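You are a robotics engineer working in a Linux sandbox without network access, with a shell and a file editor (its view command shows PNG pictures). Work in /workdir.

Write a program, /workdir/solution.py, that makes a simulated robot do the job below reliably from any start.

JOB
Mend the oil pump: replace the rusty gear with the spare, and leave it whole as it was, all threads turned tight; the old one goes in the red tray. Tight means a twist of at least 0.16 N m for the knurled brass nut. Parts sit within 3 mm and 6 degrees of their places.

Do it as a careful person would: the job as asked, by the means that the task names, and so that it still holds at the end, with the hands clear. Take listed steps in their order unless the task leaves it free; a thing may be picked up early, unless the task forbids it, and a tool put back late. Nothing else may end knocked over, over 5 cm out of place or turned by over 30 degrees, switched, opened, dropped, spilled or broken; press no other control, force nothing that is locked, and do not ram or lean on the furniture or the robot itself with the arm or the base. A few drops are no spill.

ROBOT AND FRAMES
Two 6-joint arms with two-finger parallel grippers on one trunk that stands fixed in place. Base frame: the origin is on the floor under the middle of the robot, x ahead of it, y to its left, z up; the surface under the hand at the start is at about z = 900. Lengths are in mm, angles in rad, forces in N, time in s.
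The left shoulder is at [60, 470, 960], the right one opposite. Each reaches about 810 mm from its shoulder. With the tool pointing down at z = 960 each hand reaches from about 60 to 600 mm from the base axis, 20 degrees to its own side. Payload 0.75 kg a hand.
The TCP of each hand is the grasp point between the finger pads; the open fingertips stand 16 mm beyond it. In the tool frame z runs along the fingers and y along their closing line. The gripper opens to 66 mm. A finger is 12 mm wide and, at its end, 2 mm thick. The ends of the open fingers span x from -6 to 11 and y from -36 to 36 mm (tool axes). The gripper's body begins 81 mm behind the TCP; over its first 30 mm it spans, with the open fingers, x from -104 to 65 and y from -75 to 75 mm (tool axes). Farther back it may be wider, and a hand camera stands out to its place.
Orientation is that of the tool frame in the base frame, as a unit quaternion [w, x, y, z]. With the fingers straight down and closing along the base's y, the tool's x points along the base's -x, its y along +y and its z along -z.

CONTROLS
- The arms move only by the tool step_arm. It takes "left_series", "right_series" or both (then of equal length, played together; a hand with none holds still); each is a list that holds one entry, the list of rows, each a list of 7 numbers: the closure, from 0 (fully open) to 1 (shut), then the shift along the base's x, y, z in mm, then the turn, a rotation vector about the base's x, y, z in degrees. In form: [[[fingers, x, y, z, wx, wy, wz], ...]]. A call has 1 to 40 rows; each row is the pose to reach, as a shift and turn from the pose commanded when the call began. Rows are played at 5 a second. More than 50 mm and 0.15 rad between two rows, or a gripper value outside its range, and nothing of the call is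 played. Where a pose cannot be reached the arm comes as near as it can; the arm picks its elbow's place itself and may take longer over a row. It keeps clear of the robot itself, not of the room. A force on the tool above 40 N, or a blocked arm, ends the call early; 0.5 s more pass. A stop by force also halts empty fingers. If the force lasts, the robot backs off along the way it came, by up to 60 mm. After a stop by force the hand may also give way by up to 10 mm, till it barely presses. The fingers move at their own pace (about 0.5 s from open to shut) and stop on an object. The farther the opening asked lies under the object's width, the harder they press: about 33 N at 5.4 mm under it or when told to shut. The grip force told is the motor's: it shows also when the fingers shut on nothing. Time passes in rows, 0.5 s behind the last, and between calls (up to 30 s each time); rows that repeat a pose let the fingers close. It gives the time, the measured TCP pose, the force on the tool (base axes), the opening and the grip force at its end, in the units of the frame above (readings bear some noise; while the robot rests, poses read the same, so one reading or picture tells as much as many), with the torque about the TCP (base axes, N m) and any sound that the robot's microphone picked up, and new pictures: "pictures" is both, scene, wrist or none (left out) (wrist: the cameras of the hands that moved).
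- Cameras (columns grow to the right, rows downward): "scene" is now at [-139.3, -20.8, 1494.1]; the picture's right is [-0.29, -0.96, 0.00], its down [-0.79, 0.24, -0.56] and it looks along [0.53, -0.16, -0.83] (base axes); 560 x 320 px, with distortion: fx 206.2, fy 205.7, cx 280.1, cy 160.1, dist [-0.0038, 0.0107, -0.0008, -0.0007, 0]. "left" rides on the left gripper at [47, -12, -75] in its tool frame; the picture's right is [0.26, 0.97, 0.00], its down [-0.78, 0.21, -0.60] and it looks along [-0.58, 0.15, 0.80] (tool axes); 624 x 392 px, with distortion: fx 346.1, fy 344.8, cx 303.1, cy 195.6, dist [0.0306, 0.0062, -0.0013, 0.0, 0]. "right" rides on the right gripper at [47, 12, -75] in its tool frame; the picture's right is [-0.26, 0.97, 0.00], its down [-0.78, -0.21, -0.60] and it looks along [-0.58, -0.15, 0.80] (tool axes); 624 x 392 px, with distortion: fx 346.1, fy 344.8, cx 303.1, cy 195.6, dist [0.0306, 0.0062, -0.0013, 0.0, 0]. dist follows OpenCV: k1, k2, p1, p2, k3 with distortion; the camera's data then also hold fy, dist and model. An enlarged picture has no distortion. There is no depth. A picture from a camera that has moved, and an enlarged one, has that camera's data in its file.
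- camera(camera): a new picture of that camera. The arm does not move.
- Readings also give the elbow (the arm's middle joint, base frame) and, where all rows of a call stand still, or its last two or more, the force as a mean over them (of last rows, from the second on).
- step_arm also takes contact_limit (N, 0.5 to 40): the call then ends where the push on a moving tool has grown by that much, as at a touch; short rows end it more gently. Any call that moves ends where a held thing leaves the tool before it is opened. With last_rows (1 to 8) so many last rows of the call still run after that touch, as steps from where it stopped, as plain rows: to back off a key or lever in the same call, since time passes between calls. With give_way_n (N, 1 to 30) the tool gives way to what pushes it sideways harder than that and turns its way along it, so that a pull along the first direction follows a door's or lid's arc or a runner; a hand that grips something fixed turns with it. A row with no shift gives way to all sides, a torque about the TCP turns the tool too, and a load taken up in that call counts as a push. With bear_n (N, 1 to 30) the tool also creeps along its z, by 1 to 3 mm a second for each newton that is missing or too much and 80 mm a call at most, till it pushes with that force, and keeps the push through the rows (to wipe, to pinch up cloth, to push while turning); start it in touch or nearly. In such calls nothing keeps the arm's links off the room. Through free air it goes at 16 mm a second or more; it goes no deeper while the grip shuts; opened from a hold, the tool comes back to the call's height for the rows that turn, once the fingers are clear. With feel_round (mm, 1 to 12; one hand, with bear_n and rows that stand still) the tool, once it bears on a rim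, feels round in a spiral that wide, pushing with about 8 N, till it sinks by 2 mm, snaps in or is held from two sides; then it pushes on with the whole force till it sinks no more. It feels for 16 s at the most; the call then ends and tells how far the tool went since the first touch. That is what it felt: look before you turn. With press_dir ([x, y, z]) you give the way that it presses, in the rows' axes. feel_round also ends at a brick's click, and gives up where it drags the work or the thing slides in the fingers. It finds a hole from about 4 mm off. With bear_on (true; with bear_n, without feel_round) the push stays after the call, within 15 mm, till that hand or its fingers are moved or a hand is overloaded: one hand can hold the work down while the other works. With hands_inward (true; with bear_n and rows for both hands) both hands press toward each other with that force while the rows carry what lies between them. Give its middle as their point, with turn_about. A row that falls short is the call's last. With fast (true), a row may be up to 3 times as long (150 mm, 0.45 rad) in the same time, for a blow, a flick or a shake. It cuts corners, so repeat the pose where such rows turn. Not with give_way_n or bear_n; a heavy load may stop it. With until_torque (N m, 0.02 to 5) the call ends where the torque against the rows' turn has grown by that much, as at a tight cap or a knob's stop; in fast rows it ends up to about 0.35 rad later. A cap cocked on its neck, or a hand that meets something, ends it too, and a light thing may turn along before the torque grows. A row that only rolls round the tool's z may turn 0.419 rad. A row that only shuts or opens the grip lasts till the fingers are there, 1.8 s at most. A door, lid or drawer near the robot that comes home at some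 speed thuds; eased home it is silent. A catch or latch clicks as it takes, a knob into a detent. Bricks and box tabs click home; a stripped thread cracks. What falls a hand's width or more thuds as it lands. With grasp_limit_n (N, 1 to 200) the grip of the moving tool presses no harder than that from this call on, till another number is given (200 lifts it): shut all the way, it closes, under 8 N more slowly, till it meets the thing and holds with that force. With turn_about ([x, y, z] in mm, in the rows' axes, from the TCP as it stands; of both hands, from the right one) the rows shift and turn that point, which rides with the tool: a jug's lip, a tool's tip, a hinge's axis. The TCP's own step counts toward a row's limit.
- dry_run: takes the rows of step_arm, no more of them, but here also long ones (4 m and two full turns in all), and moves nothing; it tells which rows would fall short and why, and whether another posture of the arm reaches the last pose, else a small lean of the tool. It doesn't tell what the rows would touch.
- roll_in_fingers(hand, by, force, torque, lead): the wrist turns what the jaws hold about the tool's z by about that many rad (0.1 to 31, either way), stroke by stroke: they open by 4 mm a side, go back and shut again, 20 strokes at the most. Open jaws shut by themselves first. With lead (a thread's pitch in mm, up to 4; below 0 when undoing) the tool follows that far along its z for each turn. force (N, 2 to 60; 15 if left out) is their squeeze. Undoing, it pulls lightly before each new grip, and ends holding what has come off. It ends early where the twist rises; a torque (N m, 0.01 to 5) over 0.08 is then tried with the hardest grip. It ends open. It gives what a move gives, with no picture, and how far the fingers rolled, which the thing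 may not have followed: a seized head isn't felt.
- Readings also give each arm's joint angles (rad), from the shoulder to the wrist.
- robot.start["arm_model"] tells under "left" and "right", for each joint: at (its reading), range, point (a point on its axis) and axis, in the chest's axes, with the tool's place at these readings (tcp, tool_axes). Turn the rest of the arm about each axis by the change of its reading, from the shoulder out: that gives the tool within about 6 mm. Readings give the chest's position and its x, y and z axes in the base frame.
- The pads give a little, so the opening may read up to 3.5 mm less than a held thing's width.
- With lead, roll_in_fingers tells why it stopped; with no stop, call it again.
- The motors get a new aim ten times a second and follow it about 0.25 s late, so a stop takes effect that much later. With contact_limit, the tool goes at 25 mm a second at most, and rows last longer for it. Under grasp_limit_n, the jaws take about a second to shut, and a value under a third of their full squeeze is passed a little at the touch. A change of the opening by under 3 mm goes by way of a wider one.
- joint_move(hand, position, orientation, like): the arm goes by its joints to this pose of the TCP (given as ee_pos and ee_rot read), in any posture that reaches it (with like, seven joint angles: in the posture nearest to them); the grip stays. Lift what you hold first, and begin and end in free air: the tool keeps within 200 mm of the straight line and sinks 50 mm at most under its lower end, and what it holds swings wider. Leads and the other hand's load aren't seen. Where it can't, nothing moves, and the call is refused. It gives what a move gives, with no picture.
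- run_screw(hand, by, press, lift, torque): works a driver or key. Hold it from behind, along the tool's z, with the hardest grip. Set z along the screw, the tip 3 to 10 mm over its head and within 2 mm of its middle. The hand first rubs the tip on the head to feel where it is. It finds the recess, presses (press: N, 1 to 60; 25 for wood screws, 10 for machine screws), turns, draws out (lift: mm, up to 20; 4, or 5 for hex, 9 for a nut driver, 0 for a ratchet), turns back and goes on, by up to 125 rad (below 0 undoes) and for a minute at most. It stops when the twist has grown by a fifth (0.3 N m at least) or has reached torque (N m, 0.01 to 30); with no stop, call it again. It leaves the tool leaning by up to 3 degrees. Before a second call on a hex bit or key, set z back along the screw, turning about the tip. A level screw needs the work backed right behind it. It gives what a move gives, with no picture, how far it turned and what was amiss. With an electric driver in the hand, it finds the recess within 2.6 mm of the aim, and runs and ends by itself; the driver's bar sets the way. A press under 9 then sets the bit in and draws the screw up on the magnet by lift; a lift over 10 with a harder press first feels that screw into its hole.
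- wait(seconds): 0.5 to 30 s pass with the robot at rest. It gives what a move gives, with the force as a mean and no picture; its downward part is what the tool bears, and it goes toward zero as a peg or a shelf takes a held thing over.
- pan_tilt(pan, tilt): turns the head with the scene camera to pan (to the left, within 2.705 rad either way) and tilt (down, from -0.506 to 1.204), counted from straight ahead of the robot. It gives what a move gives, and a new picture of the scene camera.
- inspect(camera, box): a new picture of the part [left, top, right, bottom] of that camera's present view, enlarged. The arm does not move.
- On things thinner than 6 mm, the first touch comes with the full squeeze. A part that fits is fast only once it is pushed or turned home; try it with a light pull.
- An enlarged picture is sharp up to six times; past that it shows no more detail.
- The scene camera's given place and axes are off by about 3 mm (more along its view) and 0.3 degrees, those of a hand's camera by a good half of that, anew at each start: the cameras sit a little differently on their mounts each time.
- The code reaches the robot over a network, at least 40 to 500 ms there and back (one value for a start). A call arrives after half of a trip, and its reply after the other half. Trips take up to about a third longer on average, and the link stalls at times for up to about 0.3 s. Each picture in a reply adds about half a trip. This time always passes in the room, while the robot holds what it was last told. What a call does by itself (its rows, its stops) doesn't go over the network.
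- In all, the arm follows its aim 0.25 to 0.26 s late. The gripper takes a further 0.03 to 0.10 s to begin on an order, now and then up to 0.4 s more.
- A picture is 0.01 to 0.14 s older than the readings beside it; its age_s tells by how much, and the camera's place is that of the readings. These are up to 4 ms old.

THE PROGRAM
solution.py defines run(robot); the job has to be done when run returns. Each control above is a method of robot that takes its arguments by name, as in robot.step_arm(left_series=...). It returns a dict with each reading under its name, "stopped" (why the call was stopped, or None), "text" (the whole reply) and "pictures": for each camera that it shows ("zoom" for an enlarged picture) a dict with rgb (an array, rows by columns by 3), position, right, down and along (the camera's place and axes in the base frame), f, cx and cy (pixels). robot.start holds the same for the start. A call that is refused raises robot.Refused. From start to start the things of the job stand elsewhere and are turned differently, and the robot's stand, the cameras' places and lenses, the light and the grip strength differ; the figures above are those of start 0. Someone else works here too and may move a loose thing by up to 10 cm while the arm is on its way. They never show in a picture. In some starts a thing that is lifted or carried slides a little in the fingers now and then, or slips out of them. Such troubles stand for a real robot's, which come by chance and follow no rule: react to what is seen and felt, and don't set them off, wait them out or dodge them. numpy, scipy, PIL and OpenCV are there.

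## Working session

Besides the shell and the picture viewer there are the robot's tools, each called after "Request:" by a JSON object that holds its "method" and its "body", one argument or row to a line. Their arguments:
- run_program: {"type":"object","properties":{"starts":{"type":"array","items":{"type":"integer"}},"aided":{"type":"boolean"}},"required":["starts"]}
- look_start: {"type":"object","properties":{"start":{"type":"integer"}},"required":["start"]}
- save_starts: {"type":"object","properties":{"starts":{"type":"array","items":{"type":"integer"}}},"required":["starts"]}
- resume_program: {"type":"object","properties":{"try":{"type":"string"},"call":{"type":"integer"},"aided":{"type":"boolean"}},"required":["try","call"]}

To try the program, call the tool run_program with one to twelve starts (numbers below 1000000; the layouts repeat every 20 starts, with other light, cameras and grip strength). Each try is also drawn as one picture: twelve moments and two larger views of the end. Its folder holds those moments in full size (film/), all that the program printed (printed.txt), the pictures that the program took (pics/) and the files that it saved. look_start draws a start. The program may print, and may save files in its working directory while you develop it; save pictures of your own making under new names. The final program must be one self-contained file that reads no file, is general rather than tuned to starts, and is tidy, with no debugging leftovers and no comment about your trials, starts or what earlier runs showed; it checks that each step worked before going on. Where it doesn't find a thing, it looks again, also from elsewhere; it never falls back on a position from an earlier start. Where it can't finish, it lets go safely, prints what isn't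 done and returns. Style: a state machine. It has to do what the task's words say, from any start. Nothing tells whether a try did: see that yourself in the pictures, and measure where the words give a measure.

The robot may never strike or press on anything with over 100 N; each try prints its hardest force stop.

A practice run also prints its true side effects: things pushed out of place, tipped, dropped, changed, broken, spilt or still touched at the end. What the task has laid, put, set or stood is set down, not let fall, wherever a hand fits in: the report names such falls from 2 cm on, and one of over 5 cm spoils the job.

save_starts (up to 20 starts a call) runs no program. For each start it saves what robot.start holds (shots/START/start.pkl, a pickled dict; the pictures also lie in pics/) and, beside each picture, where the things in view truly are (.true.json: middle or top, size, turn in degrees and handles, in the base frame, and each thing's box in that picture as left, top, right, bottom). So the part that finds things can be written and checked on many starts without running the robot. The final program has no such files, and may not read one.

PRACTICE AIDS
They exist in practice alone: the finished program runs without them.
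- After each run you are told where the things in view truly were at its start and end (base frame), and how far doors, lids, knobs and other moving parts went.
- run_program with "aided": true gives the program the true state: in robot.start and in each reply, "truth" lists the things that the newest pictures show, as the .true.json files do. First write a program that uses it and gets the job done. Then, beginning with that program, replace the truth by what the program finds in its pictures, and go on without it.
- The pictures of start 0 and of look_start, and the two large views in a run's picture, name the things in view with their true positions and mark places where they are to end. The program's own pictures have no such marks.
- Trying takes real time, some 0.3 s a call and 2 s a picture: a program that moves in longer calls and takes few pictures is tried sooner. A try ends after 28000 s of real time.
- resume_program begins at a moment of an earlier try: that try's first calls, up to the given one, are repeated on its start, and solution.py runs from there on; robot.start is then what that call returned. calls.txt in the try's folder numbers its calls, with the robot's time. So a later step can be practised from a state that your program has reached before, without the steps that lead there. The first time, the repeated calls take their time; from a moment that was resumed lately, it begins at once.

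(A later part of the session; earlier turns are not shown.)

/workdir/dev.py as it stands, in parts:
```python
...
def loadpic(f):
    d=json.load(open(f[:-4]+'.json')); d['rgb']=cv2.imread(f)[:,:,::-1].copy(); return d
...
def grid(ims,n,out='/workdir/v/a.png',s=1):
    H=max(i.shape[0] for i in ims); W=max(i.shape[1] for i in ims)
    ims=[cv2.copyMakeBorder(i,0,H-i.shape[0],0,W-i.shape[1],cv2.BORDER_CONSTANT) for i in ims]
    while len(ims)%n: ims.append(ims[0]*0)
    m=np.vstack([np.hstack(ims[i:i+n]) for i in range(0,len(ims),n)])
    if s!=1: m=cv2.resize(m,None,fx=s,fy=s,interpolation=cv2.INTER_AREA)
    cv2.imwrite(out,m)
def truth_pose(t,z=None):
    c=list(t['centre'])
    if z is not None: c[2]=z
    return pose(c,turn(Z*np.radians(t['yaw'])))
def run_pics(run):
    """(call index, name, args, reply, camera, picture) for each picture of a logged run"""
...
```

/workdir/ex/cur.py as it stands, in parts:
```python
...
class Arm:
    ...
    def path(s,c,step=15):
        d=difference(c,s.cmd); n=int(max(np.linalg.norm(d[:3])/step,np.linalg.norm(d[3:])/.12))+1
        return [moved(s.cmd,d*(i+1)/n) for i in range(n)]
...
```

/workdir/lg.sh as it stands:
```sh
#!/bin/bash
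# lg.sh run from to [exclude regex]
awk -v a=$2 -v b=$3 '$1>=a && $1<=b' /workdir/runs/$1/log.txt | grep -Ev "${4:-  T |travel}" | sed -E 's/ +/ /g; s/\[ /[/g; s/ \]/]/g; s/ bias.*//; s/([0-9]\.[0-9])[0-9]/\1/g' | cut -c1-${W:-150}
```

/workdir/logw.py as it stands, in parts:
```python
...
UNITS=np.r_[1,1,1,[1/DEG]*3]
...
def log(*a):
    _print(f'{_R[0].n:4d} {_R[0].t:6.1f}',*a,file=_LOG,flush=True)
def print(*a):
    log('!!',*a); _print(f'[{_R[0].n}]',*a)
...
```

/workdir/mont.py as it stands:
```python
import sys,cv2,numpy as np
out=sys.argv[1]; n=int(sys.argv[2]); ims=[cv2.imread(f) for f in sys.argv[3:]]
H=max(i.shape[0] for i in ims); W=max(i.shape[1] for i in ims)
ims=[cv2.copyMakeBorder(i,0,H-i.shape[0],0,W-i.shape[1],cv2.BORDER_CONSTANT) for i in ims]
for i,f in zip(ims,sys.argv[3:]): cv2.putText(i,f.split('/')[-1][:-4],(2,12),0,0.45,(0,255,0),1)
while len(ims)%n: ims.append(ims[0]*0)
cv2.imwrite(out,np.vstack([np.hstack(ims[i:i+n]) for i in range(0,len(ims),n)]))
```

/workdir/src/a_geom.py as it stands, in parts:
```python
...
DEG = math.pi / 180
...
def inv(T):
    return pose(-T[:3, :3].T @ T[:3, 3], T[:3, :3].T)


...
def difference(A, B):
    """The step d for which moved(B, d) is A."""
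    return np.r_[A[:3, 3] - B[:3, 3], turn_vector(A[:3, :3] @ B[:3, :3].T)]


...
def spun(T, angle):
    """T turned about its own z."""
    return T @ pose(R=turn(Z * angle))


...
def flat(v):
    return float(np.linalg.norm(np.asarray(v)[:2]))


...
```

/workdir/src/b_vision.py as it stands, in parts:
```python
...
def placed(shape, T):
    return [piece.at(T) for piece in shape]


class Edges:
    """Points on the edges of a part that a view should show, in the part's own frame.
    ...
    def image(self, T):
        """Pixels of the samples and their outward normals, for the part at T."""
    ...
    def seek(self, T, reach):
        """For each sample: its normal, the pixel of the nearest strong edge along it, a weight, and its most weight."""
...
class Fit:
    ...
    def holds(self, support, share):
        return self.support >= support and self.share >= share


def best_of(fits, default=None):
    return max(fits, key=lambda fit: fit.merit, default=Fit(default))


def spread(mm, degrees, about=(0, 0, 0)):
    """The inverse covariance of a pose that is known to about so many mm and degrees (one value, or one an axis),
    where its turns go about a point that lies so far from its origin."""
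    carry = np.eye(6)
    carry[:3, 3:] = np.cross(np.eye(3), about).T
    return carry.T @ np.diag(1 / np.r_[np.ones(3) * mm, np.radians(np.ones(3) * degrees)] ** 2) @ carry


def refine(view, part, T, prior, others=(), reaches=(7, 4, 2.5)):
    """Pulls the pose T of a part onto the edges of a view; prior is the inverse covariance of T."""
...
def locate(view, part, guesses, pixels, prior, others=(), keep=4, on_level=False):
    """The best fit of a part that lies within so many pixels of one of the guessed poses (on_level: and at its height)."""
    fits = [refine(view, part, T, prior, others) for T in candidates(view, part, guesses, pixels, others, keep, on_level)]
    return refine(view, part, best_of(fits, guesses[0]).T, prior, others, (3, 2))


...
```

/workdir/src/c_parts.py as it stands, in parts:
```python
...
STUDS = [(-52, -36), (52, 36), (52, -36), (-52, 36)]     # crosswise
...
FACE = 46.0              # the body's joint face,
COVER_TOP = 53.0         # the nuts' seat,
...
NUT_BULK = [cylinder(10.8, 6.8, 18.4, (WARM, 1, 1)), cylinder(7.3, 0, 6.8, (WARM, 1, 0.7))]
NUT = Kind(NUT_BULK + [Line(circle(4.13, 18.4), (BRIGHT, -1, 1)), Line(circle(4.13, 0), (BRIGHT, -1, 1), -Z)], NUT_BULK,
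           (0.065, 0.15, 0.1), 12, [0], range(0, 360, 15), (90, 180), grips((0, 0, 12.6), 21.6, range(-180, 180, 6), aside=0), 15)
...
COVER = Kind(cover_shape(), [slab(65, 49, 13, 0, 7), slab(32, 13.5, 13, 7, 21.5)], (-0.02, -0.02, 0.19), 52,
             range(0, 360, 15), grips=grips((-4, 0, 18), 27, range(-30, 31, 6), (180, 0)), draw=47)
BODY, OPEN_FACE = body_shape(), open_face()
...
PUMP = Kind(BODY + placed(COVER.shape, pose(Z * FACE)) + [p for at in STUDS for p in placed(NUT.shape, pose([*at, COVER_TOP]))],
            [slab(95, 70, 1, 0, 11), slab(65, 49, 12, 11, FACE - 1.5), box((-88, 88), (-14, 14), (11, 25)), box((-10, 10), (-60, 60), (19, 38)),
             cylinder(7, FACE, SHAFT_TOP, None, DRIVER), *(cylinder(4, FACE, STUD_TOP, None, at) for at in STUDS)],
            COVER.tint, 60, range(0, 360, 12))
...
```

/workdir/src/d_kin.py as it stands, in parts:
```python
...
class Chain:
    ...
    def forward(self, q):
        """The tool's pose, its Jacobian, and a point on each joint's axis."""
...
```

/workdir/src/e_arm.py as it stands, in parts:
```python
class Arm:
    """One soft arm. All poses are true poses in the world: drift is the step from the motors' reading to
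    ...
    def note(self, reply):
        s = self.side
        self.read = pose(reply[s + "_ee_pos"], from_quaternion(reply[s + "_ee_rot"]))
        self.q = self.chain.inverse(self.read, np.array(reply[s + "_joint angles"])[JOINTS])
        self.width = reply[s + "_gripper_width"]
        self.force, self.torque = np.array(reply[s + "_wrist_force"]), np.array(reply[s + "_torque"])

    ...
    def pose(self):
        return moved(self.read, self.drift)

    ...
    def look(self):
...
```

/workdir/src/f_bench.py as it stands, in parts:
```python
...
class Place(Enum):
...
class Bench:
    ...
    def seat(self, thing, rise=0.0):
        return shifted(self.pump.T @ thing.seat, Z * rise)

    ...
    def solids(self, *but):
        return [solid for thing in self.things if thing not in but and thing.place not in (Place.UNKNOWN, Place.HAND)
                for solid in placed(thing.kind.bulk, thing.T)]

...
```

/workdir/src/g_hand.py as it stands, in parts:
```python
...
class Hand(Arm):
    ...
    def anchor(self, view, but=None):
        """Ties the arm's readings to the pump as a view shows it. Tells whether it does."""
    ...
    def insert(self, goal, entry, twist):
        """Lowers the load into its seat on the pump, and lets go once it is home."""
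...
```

```bash
cd /workdir/runs/014_start2 && python ../../mont.py /tmp/m.jpg 2 v_0957_anchor.jpg v_0942_anchor.jpg v_0713_anchor.jpg v_0843_anchor.jpg; grep -E "gauge cover|anchor" log.txt | awk '$1>560' | sed -E 's/ +/ /g' | cut -c1-150 | head -50; grep -E "^ (68[5-9]|690|78[89]|79[0-5]|93[0-5]|949|950|99[2-4]) " log.txt | grep -v " T " | sed -E 's/ +/ /g'
```

```text
 617 1338.4 anchor 121 0.71 [-0.86 -2.85 -0.28 0.57 -0.21 -1.18] abs [ 3.03 -4.52 -2.69 -0.54 -2.38 -0.68]
 617 1338.4 gauge cover 191 0.83 [-0.24 -0.9 -0.89 0.95 -1.42 -0.41]
 630 1363.4 anchor 173 0.64 [ 1.53 1.49 0.89 0.16 0.76 -0.06] abs [ 4.56 -3.03 -1.8 -0.38 -1.62 -0.75]
 635 1376.3 anchor 179 0.67 [-0.77 -0.51 0.81 0.42 -0.33 0.28] abs [ 3.79 -3.54 -0.99 0.04 -1.94 -0.47]
 694 1510.3 anchor 227 0.68 [ 0.63 2.86 -0.42 -1.59 0.5 -0.64] abs [ 4.42 -0.67 -1.41 -1.56 -1.45 -1.09]
 707 1539.2 anchor 126 0.45 [-1.82 -2.27 -4.03 0.05 -0.43 0.72] abs [ 2.61 -2.95 -5.44 -1.49 -1.89 -0.38]
 711 1549.6 anchor 129 0.56 [ 0.89 0.77 2.91 0.25 -0.48 -0.35] abs [ 3.5 -2.18 -2.52 -1.25 -2.37 -0.74]
 713 1553.9 anchor 126 0.53 [ 0.13 -0.21 -0.23 0.11 0.06 -0.02] abs [ 3.63 -2.39 -2.75 -1.14 -2.31 -0.76]
 743 1610.5 anchor 159 0.70 [-0.16 -0.29 -1.28 -0.19 -0.1 0.63] abs [ 3.47 -2.68 -4.03 -1.31 -2.41 -0.13]
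 746 1617.4 anchor 150 0.70 [ 0.25 -0.04 0.32 -0.18 0.01 0.01] abs [ 3.72 -2.72 -3.71 -1.49 -2.4 -0.12]
 813 1763.3 anchor 183 0.66 [-0.29 -1.01 -1.92 1.82 1.28 -1.3 ] abs [ 3.43 -3.74 -5.63 0.29 -1.1 -1.44]
 817 1773.3 anchor 128 0.65 [ 0.37 1.46 2.75 -2.03 0.16 -0.53] abs [ 3.8 -2.28 -2.88 -1.75 -0.97 -1.95]
 819 1777.3 anchor 135 0.70 [-0.16 -0.05 2.06 -0.9 -0.06 -0.06] abs [ 3.64 -2.32 -0.82 -2.65 -1.04 -2. ]
 837 1822.3 anchor 117 0.67 [-0.46 -0.14 -1.61 0.79 -0.67 0.41] abs [ 3.18 -2.46 -2.43 -1.84 -1.71 -1.61]
 841 1832.5 anchor 116 0.66 [ 0.5 -0.93 -0.21 1.91 0.83 -0.61] abs [ 3.68 -3.4 -2.65 0.05 -0.84 -2.23]
 843 1836.7 anchor 99 0.55 [ 0.49 -0.31 -0.48 0.67 0.31 -0.53] abs [ 4.17 -3.7 -3.12 0.71 -0.52 -2.77]
 939 2069.7 anchor 139 0.63 [-0.73 2.8 5.34 -1.5 -1.11 1.94] abs [ 3.45 -0.9 2.22 -0.75 -1.65 -0.82]
 942 2075.2 anchor 229 0.69 [ 1.16 -0.26 -3.78 -0.89 0.22 -0.28] abs [ 4.61 -1.16 -1.56 -1.65 -1.44 -1.09]
 944 2077.8 anchor 267 0.64 [-0.28 -0.17 -0.21 -0.05 -0.01 0.19] abs [ 4.32 -1.33 -1.77 -1.7 -1.45 -0.89]
 954 2099.2 anchor 243 0.67 [ 0.11 0.12 0.36 0.24 -0.14 -0.06] abs [ 4.44 -1.22 -1.41 -1.46 -1.59 -0.96]
 957 2106.9 anchor 225 0.62 [ 0.87 -4.03 -1.57 1.32 0.39 1.39] abs [ 5.31 -5.25 -2.99 -0.13 -1.2 0.42]
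 963 2148.7 anchor 186 0.51 [ 0.28 2.42 2.78 0.41 -1.18 0.07] abs [ 5.59 -2.82 -0.21 0.28 -2.38 0.48]
 966 2158.5 anchor 196 0.57 [-4.21 2.24 -5.2 -1.25 2.33 0.15] abs [ 1.38 -0.58 -5.41 -0.96 -0.05 0.65]
 969 2163.1 anchor 201 0.59 [-0.57 0.1 1.03 0.03 -0.35 0.44] abs [ 0.81 -0.48 -4.38 -0.93 -0.4 1.09]
 984 2195.9 anchor 178 0.63 [ 2.76 -1.8 2.7 -0.15 -0.61 -1.82] abs [ 3.57 -2.28 -1.68 -1.09 -1. -0.73]
 986 2198.6 anchor 212 0.65 [ 0.27 1.02 1.16 0.39 -0.73 0.04] abs [ 3.84 -1.26 -0.51 -0.69 -1.73 -0.7 ]
 998 2222.8 anchor 176 0.63 [ 0.07 -0.56 0.6 -0.12 0.51 -0.21] abs [ 3.91 -1.82 0.09 -0.81 -1.22 -0.9 ]
1000 2226.9 anchor 129 0.68 [ 2.04 0.76 -1.49 -1.12 0.38 0.29] abs [ 5.94 -1.06 -1.4 -1.93 -0.85 -0.6 ]
1000 2226.9 gauge cover 164 0.81 [ 0.46 0.24 -1.21 -0.58 -0.03 -0.6 ]
1004 2232.4 anchor 146 0.66 [ 0.29 -0.48 0.31 0.09 0.38 0.06] abs [ 6.23 -1.54 -1.09 -1.84 -0.47 -0.53]
1004 2232.4 gauge cover 171 0.77 [ 0.49 0.15 -0.97 -0.19 0.38 -0.38]
 685 1497.3 pinched twist 0.02
 686 1498.8 screw rise 0.61 twist 0.02 [-1.78 1.34 -0.5 ] [1.4 1. 0.4] [ 0.23 -0.2 0.01] 20.1
 687 1500.2 screw rise 0.52 twist 0.03 [-1.68 2.24 -0.29] [7.8 7.3 8.1] [-0.07 0.05 0.03] 20.1
 688 1501.6 screw rise 0.43 twist 0.15 [-1.28 2.74 -0.38] [3.2 2.7 6.1] [ 0.01 -0.14 0.15] 20.1
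 689 1502.9 screw rise 0.34 twist 0.10 [-1.08 4.94 -0.07] [-4. -5.2 0.7] [ 0.12 -0.22 0.1 ] 20.2
 690 1504.4 screw rise 0.25 twist 0.40 [ 0.52 8.04 -0.06] [-2.5 -5. 10.7] [-0.14 0.01 0.41] 18.9
 788 1716.1 pinched twist 0.01
 789 1717.5 screw rise 0.48 twist 0.05 [-0.14 0.07 -1.51] [ 1.8 2.6 11. ] [-0.08 0.02 0.05] 20.0
 790 1718.9 screw rise 0.39 twist 0.22 [-0.34 0.37 -1. ] [ 5.4 3.2 11.8] [-0.18 0.21 0.23] 20.1
 791 1720.3 screw rise 0.30 twist 0.16 [-2.24 4.27 -0.99] [ 2.3 -0.8 10.2] [ 0.13 -0.16 0.15] 19.5
 792 1721.7 screw rise 0.21 twist 0.09 [-1.34 8.37 -0.78] [-3.6 -7.7 12.2] [0.18 0.02 0.08] 17.7
 793 1723.6 screw rise 0.12 twist 0.11 [ 3.06 11.57 -1.07] [-10.3 -12.7 14.8] [-0.12 0.13 0.12] 12.2
 794 1725.4 screw rise 0.03 twist 0.18 [ 8.56 11.37 -1.36] [-18.4 -18. 15.2] [-0.13 0.19 0.19] 4.9
 795 1727.1 >> stopped in row 2 (right hand): the held thing left the tool; the commanded pose is now the measured one
 795 1727.1 !! FIT_NUT: the right arm stopped: stopped in row 2 (right hand): the held thing left the tool; the commanded pose is now the measured one
 930 2056.7 pinched twist 0.02
 931 2058.3 screw rise 0.65 twist -0.03 [-0.47 -1.15 -0.39] [18.1 15.9 5. ] [-0.09 0.42 0.06] 20.2
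 932 2059.9 screw rise 0.56 twist -0.05 [-1.59 -0.34 0.12] [15.8 14.2 2.2] [0.2 0.39 0.04] 20.2
 933 2061.5 screw rise 0.47 twist 0.05 [-2.18 0.76 0.33] [-6.4 -7.6 -1.5] [0.41 0.05 0.13] 20.2
 934 2063.1 screw rise 0.38 twist 0.21 [-0.58 2.08 1.04] [ -9.1 -12.5 -0.6] [ 0.38 -0.04 0.29] 20.9
 935 2064.7 screw rise 0.29 twist 0.26 [-1.6 2.59 0.55] [-13.1 -17.4 -2.6] [ 0.41 -0.05 0.35] 20.2
 949 2091.1 pinched twist -0.01
 950 2092.5 screw rise -0.09 twist 0.25 [-0.31 -0.76 1.87] [6.1 7.3 2.5] [ 0. -0.02 0.25] 20.2
 992 2214.3 pinched twist -0.00
 993 2215.8 screw rise -0.05 twist 0.13 [-0.51 -0.12 -0.56] [15.6 14.1 4.4] [-0.11 0.25 0.18] 20.8
 994 2217.4 screw rise -0.14 twist 0.25 [-0.45 -0.66 0.34] [12.9 12.8 2.4] [-0.07 0.23 0.29] 20.4
```

View /tmp/m.jpg

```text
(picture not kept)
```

```bash
cd /workdir/runs/014_start2 && grep -E "==|gauge|anchor|pull|sweep" log.txt | awk '$1<620' | sed -E 's/ +/ /g; s/\[ /[/g; s/ \]/]/g; s/([0-9]\.[0-9])[0-9]/\1/g; s/\[[^]]*\] abs//' | cut -c1-110 | head -90; grep " T " log.txt | awk '$1==694||$1==942||$1==954||$1==957||$1==939||$1==998||$1==1004' | sed -E 's/ +/ /g' | grep -oE "^ ?[0-9]+|nut:[^ ]*" | tr '\n' ' '
```

```text
 0 0.0 == SURVEY cpu 1
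 12 22.2 anchor 395 0.7  [5.4 -2.0 -1.0 -1.3 -1.1 -0.4]
 12 22.2 == UNDO_NUT nut 1 cpu 6
 12 22.2 right sweep lean 0 range 5.7
 15 29.8 anchor 256 0.6  [5.0 0.6 -2.1 -2.4 -1.2 -1.0]
 15 29.8 gauge nut 1 57 0.8 [0.6 0.2 -3.6 -0.5 0.4 -0.7]
 17 32.4 anchor 299 0.6  [4.6 -0.3 -2.6 -2.4 -1.3 -0.7]
 52 124.7 pull 6.4 [-6.3 -8.2 -5.]
 69 151.5 == UNDO_NUT nut 2 cpu 8
 69 151.5 right sweep lean 0 range 3.4
 72 159.0 anchor 211 0.6  [4.8 -1.1 -0.5 -2.1 -1.2 -0.3]
 72 159.0 gauge nut 2 53 0.8 [0.4 0.1 1.2 0.2 0.3 -0.4]
 74 162.0 anchor 251 0.6  [4.5 -1.6 -0.2 -2.1 -1.4 -0.1]
 126 280.1 pull 1.5 [-9.5 -5.4 -21.3]
 133 294.6 pull 6.2 [-3.2 -2.3 -4.8]
 148 318.0 == UNDO_NUT nut 3 cpu 12
 148 318.0 right sweep lean 0 range 5.7
 151 323.7 anchor 256 0.7  [5.8 -3.4 -1.4 -1.2 -0.9 -0.2]
 151 323.7 gauge nut 3 58 0.8 [0.6 -0.0 -1.5 0.3 0.2 1.4]
 153 326.2 anchor 308 0.7  [5.2 -3.1 -2.0 -1.3 -1.1 -0.0]
 192 432.0 pull 5.0 [-3.3 -3. -5.4]
 208 455.9 == UNDO_NUT nut 4 cpu 14
 208 455.9 right sweep lean 12 range 2.0
 211 463.9 anchor 172 0.6  [4.1 -0.6 -2.7 -1.4 -1.1 -1.0]
 211 463.9 gauge nut 4 61 0.9 [-0.1 0.2 0.3 -0.3 0.0 0.9]
 213 466.7 anchor 216 0.6  [4.2 -0.7 0.1 -1.3 -1.3 -0.9]
 322 737.0 pull 7.0 [-15.5 -11.6 -6.4]
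 337 758.6 == LIFT_COVER cover cpu 20
 340 763.8 anchor 207 0.7  [4.7 -1.2 -1.0 -1.6 -1.0 -0.6]
 343 767.6 anchor 201 0.6  [4.0 -1.7 -1.3 -1.5 -1.2 -0.3]
 365 809.5 == SCRAP_GEAR rusty gear cpu 22
 368 816.7 anchor 253 0.6  [4.4 -1.9 -0.6 -1.5 -1.2 -0.5]
 368 816.7 gauge rusty gear 125 0.6 [-0.4 -0.4 2.1 0.4 -0.3 14.8]
 371 822.0 anchor 242 0.5  [4.6 -1.9 -0.5 -1.4 -0.7 -0.3]
 371 822.0 gauge rusty gear 130 0.6 [-0.5 -0.2 1.2 0.2 -0.0 14.7]
 421 913.2 == FIND rusty gear cpu 36
 457 1010.3 == FIND rusty gear cpu 80
 493 1109.9 == FIT_GEAR spare cpu 125
 495 1112.3 anchor 331 0.5  [5.3 -2.1 -0.6 -1.4 -0.9 -0.5]
 535 1190.2 anchor 134 0.5  [4.7 -1.9 -0.8 -1.6 -1.0 -0.5]
 539 1200.8 anchor 141 0.5  [4.7 -2.0 -0.5 -1.9 -0.7 -0.2]
 552 1217.6 anchor 221 0.5  [4.6 -1.5 -0.6 -1.6 -1.2 -0.6]
 552 1217.6 gauge spare 146 0.8 [-0.2 -0.2 1.0 0.2 -0.2 15.1]
 552 1217.6 == FIT_COVER cover cpu 135
 588 1293.8 == FIT_COVER cover cpu 137
 617 1338.4 anchor 121 0.7  [3.0 -4.5 -2.6 -0.5 -2.3 -0.6]
 617 1338.4 gauge cover 191 0.8 [-0.2 -0.9 -0.8 0.9 -1.4 -0.4]
 617 1338.4 == FIT_NUT nut 1 cpu 138
 617 1338.4 right sweep lean 0 range 5.7
 694 nut:382,-69,962,y158,t0 nut:378,-279,909,y97,t0 nut:318,-146,909,y-166,t0 nut:348,-249,909,y-61,t0  939 nut:382,-69,962,y158,t0 nut:453,-64,962,y166,t0 nut:388,-173,962,y-175,t0 nut:460,-168,969,y-99,t0  942 nut:382,-69,962,y158,t0 nut:453,-64,962,y166,t0 nut:388,-173,962,y-175,t0 nut:460,-168,969,y-99,t0  954 nut:382,-69,962,y158,t0 nut:453,-64,962,y166,t0 nut:388,-173,962,y-175,t0 nut:460,-168,969,y-99,t0  957 nut:382,-69,962,y158,t0 nut:453,-64,962,y166,t0 nut:388,-173,962,y-175,t0 nut:460,-168,969,y-99,t0  998 nut:382,-69,962,y158,t0 nut:453,-64,962,y166,t0 nut:388,-173,962,y-175,t0 nut:460,-168,969,y-99,t0 1004 nut:382,-69,962,y158,t0 nut:453,-64,962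,y166,t0 nut:388,-173,962,y-175,t0 nut:460,-168,969,y-99,t0 
```

```bash
cd /workdir && cat > low.py <<'E'
import re,sys
for run in sys.argv[1:]:
    cur=[];last=-9;st=''
    for l in open(f'/workdir/runs/{run}/log.txt'):
        if '==' in l: st=' '.join(l.split()[3:6])
        if ' lower ' in l:
            n=int(l.split()[0]); v=[float(x) for x in re.findall(r'-?\d+\.?\d*',l.split('lower')[1])]
            if n!=last+1 and cur: print(head,' '.join(cur)); cur=[]
            if not cur: head=f'{n} {st[:16]}:'
            cur.append(f'{v[6]:.0f}/{v[2]:.1f}/{v[5]:.0f}'); last=n
    if cur: print(head,' '.join(cur))
E
python low.py 014_start2 013_start2
```

```text
59 UNDO_NUT nut 1: 27/-1.6/4 24/-1.3/4 22/-2.0/4 19/-2.0/4 16/-1.6/4 15/-3.4/9 14/-6.0/14
140 UNDO_NUT nut 2: 27/-1.4/3 24/-2.1/4 21/-1.7/4 18/-1.7/4 17/-2.9/11
199 UNDO_NUT nut 3: 27/-1.5/4 24/-2.1/4 21/-1.7/5 19/-2.0/4 16/-1.8/3 15/-3.7/13
329 UNDO_NUT nut 4: 27/-1.4/4 24/-1.5/4 21/-1.4/4 18/-1.6/4 18/-3.8/10
356 LIFT_COVER cover: 25/-0.0/2 22/-0.1/2 19/0.3/2 17/0.1/4 15/-1.3/5 14/-3.3/9
381 SCRAP_GEAR rusty: 19/6.5/2 19/3.8/3 19/1.1/4 19/-1.8/6 18/-4.3/8
409 SCRAP_GEAR rusty: 18/7.0/2 16/6.6/0 15/4.8/2 15/2.1/4 14/-0.5/5 14/-3.2/6
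512 FIT_GEAR spare c: 25/0.6/0 19/3.7/1 18/1.5/1 17/-0.6/2 16/-1.6/2 16/-4.3/7
540 FIT_GEAR spare c: 23/3.1/2 21/1.6/1 18/1.8/1 15/2.1/1 12/2.0/-1 11/0.1/1 8/0.3/-3 8/-2.5/5 8/-5.0/11
570 FIT_COVER cover : 45/3.8/3
573 FIT_COVER cover : 38/-0.7/-2 32/2.5/2
577 FIT_COVER cover : 26/-0.8/2
580 FIT_COVER cover : 19/-0.5/1
583 FIT_COVER cover : 13/-0.2/1
596 FIT_COVER cover : 50/-1.0/3 46/0.3/3 43/0.3/2 41/-0.3/2 37/0.3/3 34/0.8/1 32/0.2/2 29/-0.1/2 27/-0.7/1 23/0.1/2 23/-2.8/4 23/-5.3/5 22/-7.3/3 17/-5.8/2 15/-6.6/1 11/-5.1/0 8/-4.6/0 7/-7.3/1
636 FIT_NUT nut 1: 11/0.7/3 11/-0.9/2 9/-1.2/-3 8/-2.2/-1 8/-4.0/6 8/-5.9/9 5/-5.3/4
714 FIT_NUT nut 2: 12/-1.2/3 10/-1.0/2 8/-1.1/3 6/-0.9/3 5/-1.8/3 4/-2.6/4 3/-3.2/4
747 FIT_NUT nut 3: 11/0.4/2 7/2.2/2 6/1.6/2 5/0.6/2 3/0.7/2 3/-1.2/2 2/-1.7/3
824 FIT_NUT nut 4: 14/-3.1/1 12/-3.2/5
844 FIT_NUT nut 4: 8/2.6/4 8/1.3/5 9/-2.2/-1 8/-2.2/7
64 UNDO_NUT nut 1: 26/-1.2/3 24/-1.2/4 23/-3.1/10
137 UNDO_NUT nut 2: 25/-0.2/3 23/-0.4/4 20/-0.2/4 17/-0.3/4 16/-2.5/11
197 UNDO_NUT nut 3: 26/-0.3/3 22/0.2/4 19/0.4/4 17/0.1/4 16/-2.5/13
330 UNDO_NUT nut 4: 30/-4.6/3 27/-4.6/4 24/-4.3/4 21/-4.7/6 21/-7.2/14
```

```bash
cd /workdir && cat dev.py; ls runs/014_start2/pics | head -12; ls runs/014_start2/pics | wc -l; python - <<'E'
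import pickle
L=pickle.load(open('/workdir/runs/014_start2/log.pkl','rb'))
r=L[15][2]; print(L[15][0], [k for k in r]); 
for t in r['truth']: print(t)
E
```

```text
import json,pickle,glob,os,sys
import numpy as np,cv2
np.set_printoptions(precision=2,suppress=True,linewidth=200)
for _f in sorted(glob.glob('/workdir/src/[a-y]_*.py')): exec(compile(open(_f).read(),_f,'exec'))
def loadpic(f):
    d=json.load(open(f[:-4]+'.json')); d['rgb']=cv2.imread(f)[:,:,::-1].copy(); return d
def draw(view,part,T,others=(),im=None,s=2,col=None):
    if im is None: im=cv2.resize((255*(view.rgb[:,:,::-1]/255.)**.8).astype(np.uint8),None,fx=s,fy=s,interpolation=cv2.INTER_CUBIC)
    e=Edges(view,part,T,others)
    if len(e.points):
        uv,n=e.image(T); n,t,w,sh=e.seek(T,2)
        for p,q,ww,ss,w0 in zip(uv,t,w,sh,e.weight):
            c=(255,0,255) if ss==0 else (0,255,0) if ww>.3*w0 and np.linalg.norm(p-q)<1 else (0,0,255)
            cv2.circle(im,tuple(((p+.5)*s*16-8).astype(int)),14,col or c,-1,cv2.LINE_AA,4)
    return im
def grid(ims,n,out='/workdir/v/a.png',s=1):
    H=max(i.shape[0] for i in ims); W=max(i.shape[1] for i in ims)
    ims=[cv2.copyMakeBorder(i,0,H-i.shape[0],0,W-i.shape[1],cv2.BORDER_CONSTANT) for i in ims]
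    while len(ims)%n: ims.append(ims[0]*0)
    m=np.vstack([np.hstack(ims[i:i+n]) for i in range(0,len(ims),n)])
    if s!=1: m=cv2.resize(m,None,fx=s,fy=s,interpolation=cv2.INTER_AREA)
    cv2.imwrite(out,m)
def truth_pose(t,z=None):
    c=list(t['centre'])
    if z is not None: c[2]=z
    return pose(c,turn(Z*np.radians(t['yaw'])))
def run_pics(run):
    """(call index, name, args, reply, camera, picture) for each picture of a logged run"""
    L=pickle.load(open(run+'/log.pkl','rb')); fs=sorted(glob.glob(run+'/pics/*.png')); js=[json.load(open(f[:-4]+'.json')) if os.path.exists(f[:-4]+'.json') else None for f in fs]
    out=[]; used=set(); last=L[0][2]
    for i,(n,k,r) in enumerate(L):
        if 't' in r: last=r
        for cam,p in r.get('pictures',{}).items():
            for f,j in zip(fs,js):
                if j and f not in used and f.endswith(cam+'.png') and np.allclose(j['position'],p['position']) and abs(j['age_s']-p['age_s'])<1e-6 and abs(j['cx']-p['cx'])<1e-6:
                    used.add(f); out.append((i,n,k,last,cam,f)); break
    return L,out
000_left.json
000_left.png
000_right.json
000_right.png
000_scene.json
000_scene.png
006_scene.json
006_scene.png
007_zoom.json
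007_zoom.png
008_zoom.json
008_zoom.png
322
camera ['stopped', 'text', 'taken', 'truth', 'pictures']
{'name': 'oil pump body', 'centre': [421.0, -118.0, 932.0], 'size': [190.0, 140.0, 64.0], 'yaw': -86.0, 'tilt': 0, 'foot_top_z': [900.0, 964.0]}
{'name': 'splined driving gear', 'centre': [420.0, -100.0, 952.0], 'size': [41.0, 41.0, 71.0], 'yaw': -86.0, 'tilt': 0, 'foot_top_z': [917.0, 988.0]}
{'name': 'spare', 'centre': [361.0, 205.0, 924.0], 'size': [41.0, 41.0, 48.0], 'yaw': -103.0, 'tilt': 0, 'foot_top_z': [900.0, 948.0]}
{'name': 'pump cover', 'centre': [421.0, -118.0, 957.0], 'size': [130.0, 98.0, 23.0], 'yaw': -86.0, 'tilt': 0, 'foot_top_z': [946.0, 969.0]}
{'name': 'knurled brass nut', 'centre': [382.0, -69.0, 962.0], 'size': [22.0, 21.0, 19.0], 'yaw': -86.0, 'tilt': 0, 'foot_top_z': [953.0, 972.0]}
{'name': 'knurled brass nut', 'centre': [454.0, -64.0, 962.0], 'size': [22.0, 21.0, 19.0], 'yaw': -86.0, 'tilt': 0, 'foot_top_z': [953.0, 972.0]}
{'name': 'knurled brass nut', 'centre': [388.0, -173.0, 962.0], 'size': [22.0, 21.0, 19.0], 'yaw': -86.0, 'tilt': 0, 'foot_top_z': [953.0, 972.0]}
{'name': 'knurled brass nut', 'centre': [460.0, -168.0, 962.0], 'size': [22.0, 21.0, 19.0], 'yaw': -86.0, 'tilt': 0, 'foot_top_z': [953.0, 972.0]}
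{'name': 'red tray', 'top': [580.0, 150.0, 904.0], 'size': [126.0, 96.0], 'yaw': -108.0}
{'name': 'pliers handle', 'centre': [541.0, -62.0, 906.0], 'moves': 'turns', 'axis': [0.0, 0.0, -1.0], 'pivot': [553.0, -121.0, 905.0], 'now': -0.0, 'shut_open': [0.0, 14.0]}
{'name': 'spare part block', 'centre': [353.0, 107.0, 909.0], 'size': [100.0, 100.0, 18.0], 'yaw': -85.0, 'tilt': 0, 'foot_top_z': [900.0, 918.0]}
{'name': 'circlip pliers', 'centre': [571.0, -81.0, 905.0], 'size': [180.0, 54.0, 14.0], 'yaw': -90.0, 'tilt': 0, 'foot_top_z': [898.0, 912.0]}
{'name': 'inspection cover', 'centre': [400.0, 460.0, 904.0], 'size': [90.0, 120.0, 8.0], 'yaw': -90.0, 'tilt': 0, 'foot_top_z': [900.0, 908.0]}
{'name': 'neutral switch', 'centre': [639.0, -146.0, 910.0], 'size': [18.0, 21.0, 39.0], 'yaw': -135.0, 'tilt': 90, 'foot_top_z': [900.0, 919.0]}
{'name': 'pump drive gear', 'centre': [661.0, -96.0, 907.0], 'size': [65.0, 65.0, 14.0], 'yaw': -96.0, 'tilt': 0, 'foot_top_z': [900.0, 914.0]}
{'name': 'pump ring gear', 'centre': [666.0, -96.0, 907.0], 'size': [86.0, 86.0, 14.0], 'yaw': -95.0, 'tilt': 0, 'foot_top_z': [900.0, 914.0]}
```

```bash
cd /workdir && cat > rp.py <<'E'
# replay helpers: job from a checkpoint, views of a run
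from dev import *
import dev,io,zlib,base64
class _U(pickle.Unpickler):
    def persistent_load(s,k): return None if k in('robot','none') else getattr(dev,k)
    def find_class(s,m,n):
        return getattr(dev,n) if hasattr(dev,n) and not m.startswith(('numpy','collections','builtins')) else super().find_class(m,n)
dev.log=lambda *a:None; dev.show=lambda *a:None; dev.UNITS=UNITS=np.r_[1,1,1,[1/DEG]*3]
def job_at(run,call):
    d=f'/workdir/runs/{run}'; n=max(k for k in (int(f.split('ck_')[1][:-4]) for f in glob.glob(d+'/ck_*.b64')) if k<=call)
    b,_,_=pickle.loads(zlib.decompress(base64.b64decode(open(f'{d}/ck_{n}.b64').read()))); return _U(io.BytesIO(b)).load()
_P={}
def hand_at(run,call,ck=None):
    """a hand whose look() gives the picture of that call"""
    if run not in _P:
        L,o=run_pics(f'/workdir/runs/{run}'); _P[run]=L,{x[0]:x for x in o}
    L,o=_P[run]; _,n,k,last,cam,f=o[call]; job=job_at(run,ck or call); h=next(h for h in job.hands if h.side==cam)
    h.note(last)
    class R:
        def camera(s,camera): return {'pictures':{camera:loadpic(f)}}
    h.robot=R(); return job,h
E
cat > /tmp/t.py <<'E'
import sys; sys.path.insert(0,'/workdir')
from rp import *
for run,calls in (('014_start2',(12,15,17,72,74,151,153,211,213)),):
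  for c in calls:
    job,h=hand_at(run,c,max(c,12)); b=job.bench; v=h.look()
    for n in b.nuts:
        if n.place is Place.PUMP: n.T=b.seat(n)
    h.anchor(v); h.anchor(v)
    out=[]
    for n in b.nuts:
        if n.place is not Place.PUMP: continue
        e=Edges(v,NUT.shape,n.T,b.solids(n),1.5)
        if len(e.points)<40: continue
        uv,_=e.image(n.T); nor,t,w,sh=e.seek(n.T,4); d=math.dist(v.T[:3,3],n.T[:3,3]); miss=((t-uv)*nor).sum(1)*d/v.f[0]
        r=np.hypot(*e.points[:,:2].T); z=e.points[:,2]; s=''
        for name,m in (('top',(z>18.3)&(r>9)),('side',(z>7)&(z<18.3)&(r>9)),('low',(abs(z-6.8)<.1)&(r>9)),('hole',r<5),('neck',(r>6)&(r<8))):
            m=m&(w>.2)
            if m.sum()>4: s+=f' {name} {np.average(miss[m],weights=w[m]):.2f}({m.sum()})'
        f=refine(v,NUT.shape,n.T,spread((.6,.6,3),(1,1,8)),b.solids(n))
        print(c,n.name,round(d),s,difference(f.T,n.T)[:3])
    print('   drift',h.drift*UNITS)
E
python /tmp/t.py
```

```text
12 nut 2 188  top 0.16(23) side 0.21(9) low 0.08(37) hole -0.28(25) neck -0.04(18) [-0.01  0.06  0.03]
12 nut 3 159  top -0.02(79) side -0.17(8) low -0.47(25) hole -0.04(50) [ 0.2   0.   -0.45]
12 nut 4 212  top 0.24(35) side 0.53(20) low 0.59(35) hole -0.32(27) neck -0.15(21) [ 0.09 -0.19  0.24]
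   drift [ 5.47 -2.04 -1.02 -1.4  -1.11 -0.48]
15 nut 1 152  top -0.34(62) side -0.09(15) low -0.42(53) hole -0.14(45) [ 0.35 -0.48 -1.68]
15 nut 2 227  top -0.42(31) side -0.01(21) low 0.31(29) hole -0.34(24) neck -0.24(22) [ 0.11  0.02 -0.43]
15 nut 3 209  top -0.31(13) side -0.24(10) low 0.56(15) neck -0.28(8) [-0.15 -0.01 -0.52]
   drift [ 4.68 -1.62 -1.1  -1.4  -1.35 -0.66]
17 nut 1 119  top -0.29(75) side -0.06(22) low -0.25(67) hole -0.10(56) [ 0.26 -0.42 -1.33]
17 nut 2 204  top -0.06(36) side -0.10(29) low -0.08(32) hole -0.28(27) neck -0.19(30) [ 0.02 -0.1  -0.06]
17 nut 3 184  top 1.29(11) side -0.07(14) low -0.03(10) neck -0.15(5) [0.19 0.05 0.77]
   drift [ 4.44 -1.87 -1.23 -1.41 -1.32 -0.41]
72 nut 2 154  top 0.07(64) side 0.09(16) low -0.23(48) hole 0.04(38) [ 0.06  0.19 -0.04]
   drift [ 4.18 -1.86 -0.8  -1.76 -1.5  -0.58]
74 nut 2 122  top 0.02(79) side 0.02(22) low -0.12(59) hole 0.02(54) [ 0.06  0.15 -0.23]
74 nut 4 189  top 0.23(10) side 0.12(14) low -0.21(9) neck -0.22(6) [0.04 0.03 0.61]
   drift [ 4.16 -2.1  -0.83 -1.72 -1.5  -0.4 ]
151 nut 3 150  top -0.14(67) side -0.08(15) low -0.45(49) hole -0.06(45) [ 0.38  0.3  -1.07]
151 nut 4 226  top 0.15(33) side 0.46(21) low 0.39(20) hole -0.40(24) neck -0.13(12) [ 0.03 -0.07  0.1 ]
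   drift [ 5.33 -2.66 -1.21 -1.56 -1.11 -0.44]
153 nut 3 123  top -0.18(80) side 0.04(21) low -0.31(58) hole -0.06(54) [ 0.35  0.3  -1.  ]
153 nut 4 208  top 0.22(36) side 0.43(23) low 0.16(14) hole -0.37(27) neck 0.04(13) [-0.   -0.1   0.15]
   drift [ 4.94 -2.56 -1.74 -1.65 -1.16 -0.27]
211 nut 4 155  top 0.07(57) side 0.17(22) low -0.02(51) hole -0.14(42) neck 0.31(12) [-0.06  0.05  0.13]
   drift [ 3.9  -0.96 -2.82 -1.35 -1.38 -0.93]
213 nut 4 119  top 0.06(71) side 0.20(30) low 0.09(64) hole -0.07(52) neck 0.11(24) [-0.23  0.15  0.36]
   drift [ 4.1  -0.97  0.08 -1.2  -1.48 -0.72]
```

```bash
cd /workdir && ls runs/011_start0 runs/012_start1 | head -30; cat runs/011_start0/calls.txt | cut -c1-100 | head -30; sed -n '/^def main/,/^def run/p' runs/011_start0/solution.py | head -50; for r in runs/0*; do echo $r $(ls $r/pics | grep -c "right.png") $(ls $r/pics | grep -c "left.png"); done
```

```text
runs/011_start0:
calls.txt
film
film.png
log.pkl
pics
printed.txt
solution.py

runs/012_start1:
calls.txt
film
film.png
log.pkl
pics
printed.txt
solution.py
1 2.1 s joint_move
2 4.4 s joint_move
3 6.0 s pan_tilt
def main(robot):
    def tr(name,r=None): return [t for t in (r or robot.log[-1][2])['truth'] if t['name']==name and 'centre' in t]
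    R,L=Arm(robot,'right'),Arm(robot,'left')
    R.jump(pose([260,-470,1140],attitude(0))); L.jump(pose([260,470,1140],attitude(0)))
    r=robot.pan_tilt(pan=0,tilt=.85); v=View(r['pictures']['scene'])
    def zoom(p,z):
        u=v.project(np.array(p,float)); w,h=280/z,160/z; robot.inspect(camera='scene',box=[int(u[0]-w),int(u[1]-h),int(u[0]+w),int(u[1]+h)])
    pump,spare,tray=[np.array(tr(n,r)[0]['centre']) for n in ('oil pump body','spare','red tray')]
    zoom([430,-50,900],1.8); zoom([430,100,900],3); zoom([400,-350,900],3); zoom(pump,6); zoom(spare,6)
    A=min((R,L),key=lambda A:np.linalg.norm(spare-A.chain.shoulder))
    for up in (90,45):
        p=spare+Z*(24+up)
        for lean in np.radians([0,10,15,20,25,30,35,40]):
            T=pose(p,attitude(A.radial(p),lean))
            if A.stretch(T)<REACH: break
        A.jump(T) if up==90 else A.move(T)
        A.look(); print(A.hand,np.degrees(lean),A.error(T))
    A.move(shifted(A.target,Z*60))
    if A is R: R.jump(pose([260,-470,1140],attitude(0)))
    p=tray+Z*120-level(L.radial(tray))*20
    for lean in np.radians([0,10,15,20,25,30,35,40]):
        T=pose(p,attitude(L.radial(p),lean))
        if L.stretch(T)<REACH: break
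    L.jump(T); L.look(); print(np.degrees(lean),L.error(T))

def run(robot):
runs/002_start1 1 1
runs/003_start1 4 2
runs/004_start0 1 1
runs/004_start3 1 1
runs/005_start12 17 1
runs/005_start3 17 1
runs/006_start3 1 1
runs/006_start7 1 1
runs/007_start12 22 1
runs/007_start3 26 1
runs/008_start1 12 1
runs/008_start18 12 1
runs/008_start3 9 1
runs/009_start3 16 1
runs/009_start7 18 1
runs/010_start3 44 1
runs/010_start7 20 1
runs/011_start0 1 1
runs/011_start1 1 1
runs/011_start11 1 1
runs/011_start12 1 1
runs/011_start13 1 1
runs/011_start14 1 1
runs/011_start19 1 1
runs/011_start2 1 1
runs/011_start4 1 4
runs/011_start5 1 4
runs/011_start8 1 1
runs/011_start9 1 1
runs/012_start1 1 4
runs/012_start12 3 2
runs/012_start19 1 4
runs/013_start2 25 1
runs/014_start2 91 27
```

```bash
cd /workdir && cat > /tmp/dr.py <<'E'
import sys; sys.path.insert(0,'/workdir')
from rp import *
out={}
for run in sys.argv[1:]:
    L,o=run_pics('/workdir/runs/'+run)
    st=dict(L[0][2]); st['pictures']={c:loadpic(f'/workdir/runs/{run}/pics/000_{c}.png') for c in ('left','right')}
    class R: start=st
    A=Arm(R,'right'); tr=[t for _,_,r in L for t in r.get('truth',[]) if t['name']=='oil pump body']
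    if not tr: print(run,'no truth'); continue
    P=truth_pose(tr[0],900); rows=[]; last=None
    for i,n,k,rd,cam,f in o:
        if cam!='right' or i==0 or (run.startswith('014') and 360<i<940): continue
        A.note(rd); R.camera=lambda camera,f=f:{'pictures':{camera:loadpic(f)}}
        if last is not None and np.linalg.norm(difference(A.read,last)[:3])<8 and np.linalg.norm(difference(A.read,last)[3:])<.2: continue
        if flat(A.read[:3,3]-P[:3,3])>160: continue
        last=A.read; v=A.look(); shape=BODY+placed(COVER.shape,pose(Z*FACE))
        others=[s for at in STUDS for s in placed(NUT_BULK,P@pose([*at,COVER_TOP]))]
        pr=spread(10,3,A.pose[:3,3]-P[:3,3])
        fit=best_of([locate(v,PUMP.shape,[spun(P,a*DEG) for a in (-4,0,4)],50,pr,(),8),locate(v,PUMP.shape,[P],12,pr)])
        for _ in range(2): fit=refine(v,PUMP.shape,fit.T,pr,(),(4,3,2))
        if fit.holds(150,.55):
            T=P@inv(fit.T)@A.pose; A.drift=difference(T,A.read); rows.append((i,A.q.copy(),A.read,T,fit.support))
    if len(rows)<4: print(run,len(rows)); continue
    D=np.array([difference(T,r) for _,_,r,T,_ in rows]); J=np.array([A.chain.forward(q)[1] for _,q,*_ in rows])
    W=np.r_[1,1,1,[3/DEG]*3]
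    dq=np.linalg.lstsq((J*W[:,None]).reshape(-1,6),(D*W).ravel(),rcond=None)[0]
    print(run,len(rows),'mean',D.mean(0)*UNITS,'dq',dq/DEG)
    print('  const rms',(D-D.mean(0)).std(0)*UNITS,' joint rms',(D-J@dq).std(0)*UNITS)
    out[run]=(rows,D,J)
    pickle.dump(out[run],open(f'/tmp/dr_{run}.pkl','wb'))
E
(timeout 550 python /tmp/dr.py 005_start12 005_start3 007_start12 007_start3 008_start1 014_start2 > /tmp/a.txt 2>&1 &  timeout 550 python /tmp/dr.py 008_start18 009_start7 009_start3 010_start3 010_start7 > /tmp/b.txt 2>&1; wait); cat /tmp/a.txt /tmp/b.txt
```

```text
005_start12 12 mean [ 2.42 -1.79  1.31 -1.94 -0.47  0.53] dq [ 0.35  0.85 -1.5  -1.67  1.76 -0.24]
  const rms [0.72 0.72 0.65 0.18 0.17 0.23]  joint rms [0.41 0.52 0.53 0.16 0.14 0.14]
005_start3 12 mean [ 0.34 -2.9  -0.12  0.28  1.81  0.15] dq [-0.98  0.25 -0.39  1.61  1.05 -1.2 ]
  const rms [0.44 0.59 0.93 0.28 0.19 0.26]  joint rms [0.18 0.48 0.39 0.27 0.15 0.08]
007_start12 10 mean [ 2.45 -1.83  0.87 -2.15 -0.46  1.02] dq [ 0.46  0.87 -1.43 -1.88  1.76 -0.28]
  const rms [0.2  0.26 0.23 0.33 0.14 0.33]  joint rms [0.29 0.21 0.39 0.33 0.16 0.18]
007_start3 13 mean [ 0.38 -3.02 -0.01  0.13  1.82 -0.03] dq [-1.04  0.28 -0.42  1.54  1.14 -1.3 ]
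  const rms [0.54 0.26 0.61 0.24 0.16 0.17]  joint rms [0.57 0.47 0.63 0.23 0.15 0.14]
008_start1 8 mean [-2.1   2.69 -0.67  1.83  0.5  -1.78] dq [-0.31 -0.55  0.98  1.76 -1.15  1.61]
  const rms [0.13 0.47 0.46 0.23 0.22 0.43]  joint rms [0.56 0.65 0.51 0.23 0.22 0.27]
014_start2 21 mean [ 1.41  1.66 -1.21 -1.33 -1.18 -0.18] dq [ 0.72  0.47 -0.47 -2.    0.    1.  ]
  const rms [1.52 0.92 1.46 0.31 0.59 0.5 ]  joint rms [0.49 0.37 0.81 0.13 0.15 0.25]
008_start18 8 mean [ 0.1  -3.59 -0.5   1.35  2.81 -1.61] dq [-1.47  0.35 -0.58  2.94  1.29  0.24]
  const rms [0.47 0.37 0.52 0.15 0.13 0.4 ]  joint rms [0.31 0.39 0.61 0.12 0.14 0.05]
009_start7 9 mean [ 1.75 -0.81 -0.37 -1.45  0.22  0.13] dq [ 0.19  1.12 -1.77 -0.97  1.77  0.1 ]
  const rms [1.73 1.28 3.06 0.19 0.64 0.16]  joint rms [1.71 1.29 3.01 0.18 0.63 0.13]
009_start3 6 mean [ 0.24 -2.92 -0.37  0.37  1.81 -0.  ] dq [-1.11  0.16 -0.18  1.69  0.83 -1.38]
  const rms [0.31 0.25 0.65 0.37 0.18 0.21]  joint rms [0.31 0.22 0.66 0.38 0.17 0.12]
010_start3 17 mean [ 0.19 -3.03 -0.31  0.47  1.77  0.05] dq [-1.04  0.11 -0.13  1.7   0.78 -1.27]
  const rms [0.52 0.56 0.39 0.45 0.32 0.27]  joint rms [0.52 0.63 0.41 0.37 0.31 0.15]
010_start7 11 mean [ 1.09 -1.21 -1.2  -1.43  0.05  0.07] dq [ 0.24  0.78 -1.07 -1.07  1.23  0.24]
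  const rms [0.32 0.14 0.5  0.19 0.17 0.15]  joint rms [0.35 0.19 0.51 0.19 0.16 0.15]
```

```bash
cd /workdir && W=130 ./lg.sh 014_start2 365 430 "travel|lower|settle|  T " ; cat > /tmp/t.py <<'E'
import sys; sys.path.insert(0,'/workdir')
from rp import *
L,o=run_pics('/workdir/runs/014_start2')
ims=[cv2.imread(x[5]) for x in o if 365<x[0]<435 and x[4] in('left','right')]
print([x[0] for x in o if 365<x[0]<435 and x[4] in('left','right')])
grid(ims[:16],4,'/tmp/m.jpg',0.7)
E
python /tmp/t.py
```

```text
 365 809.5 sight cover 167 0.7 [0.9 0.9 -0.1 1.1 -1.8 0.0]
 365 809.5 == SCRAP_GEAR rusty gear cpu 22
 365 809.5 relay rusty gear right -> left at [330. 0. 900.] tilts (0,)
 368 816.7 anchor 253 0.6 [0.4 -0.1 0.6 0.0 -0.0 -0.2] abs [4.4 -1.9 -0.6 -1.5 -1.2 -0.5]
 368 816.7 gauge rusty gear 125 0.6 [-0.4 -0.4 2.1 0.4 -0.3 14.8]
 368 816.7 right picks rusty gear lean 0 roll 0.1 effort 3
 371 822.0 anchor 242 0.5 [0.1 0.0 0.1 0.1 0.5 0.2] abs [4.6 -1.9 -0.5 -1.4 -0.7 -0.3]
 371 822.0 gauge rusty gear 130 0.6 [-0.5 -0.2 1.2 0.2 -0.0 14.7]
 374 828.4 watch rusty gear 75 0.5 [-0.7 0.2 -0.4 -0.2 -1.3 -0.0]
 377 835.7 watch rusty gear 72 0.5 [-0.3 -0.1 -0.6 0.3 -1.8 0.1]
 379 839.1 watch rusty gear 76 0.5 [0.5 0.0 -0.4 -0.0 1.2 -0.0]
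 389 852.2 sight rusty gear 145 0.6 [-0.8 -0.7 0.0 -0.2 -0.0 0.4]
 393 864.9 sight rusty gear 119 0.6 [1.9 12.9 -3.9 2.6 -0.6 1.3]
 393 864.9 left picks rusty gear lean 16 roll -0.2 effort 39
 396 869.3 sight rusty gear 137 0.5 [0.4 -1.2 -0.2 0.9 -1.1 -0.0]
 399 874.9 watch rusty gear 90 0.4 [-0.6 -0.1 -0.4 -0.2 -0.3 -0.4]
 402 881.9 watch rusty gear 40 0.1 [13.9 2.1 6.2 1.6 11.4 -0.2]
 403 881.9 sight red tray 110 0.7 [1.6 12.6 -3.7 2.2 -0.2 4.0]
 405 885.7 watch rusty gear 41 0.1 [23.2 6.5 -3.2 -7.4 24.0 -8.3]
 407 888.1 watch rusty gear 41 0.1 [24.7 6.3 -6.7 -7.6 26.0 -7.3]
 418 902.6 sight rusty gear 34 0.1 [-5.1 -5.2 -9.2 -1.2 0.4 19.3]
 418 902.6 identify rusty gear at [580. 186. 928.]: 45 0.2 [585.2 184.4 925.8] 35
 418 902.6 identify rusty gear at [628. 178. 924.]: 26 0.1 [618.7 179.9 926.9] 36
 418 902.6 !! SCRAP_GEAR: the rusty gear is not where it was
 421 913.2 == FIND rusty gear cpu 36
 424 919.1 identify rusty gear at [590. 185. 924.]: 22 0.2 [554.6 205.1 922.8] 43
 425 919.1 identify rusty gear at [390. 442. 924.]: 26 0.1 [395.1 425.1 921.2] 120
 426 919.1 identify rusty gear at [275. -590. 924.]: 34 0.2 [269.2 -588.0 919.1] 124
 427 919.1 identify rusty gear at [272. -695. 924.]: 37 0.2 [269.0 -680.9 919.5] 124
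 428 919.1 identify rusty gear at [365. -728. 924.]: 28 0.1 [374.2 -739.0 922.7] 44
 430 933.8 identify rusty gear at [590. 185. 924.]: 27 0.2 [546.0 187.7 924.0] 0
[368, 371, 374, 377, 379, 389, 393, 396, 399, 402, 403, 405, 407, 418]
```

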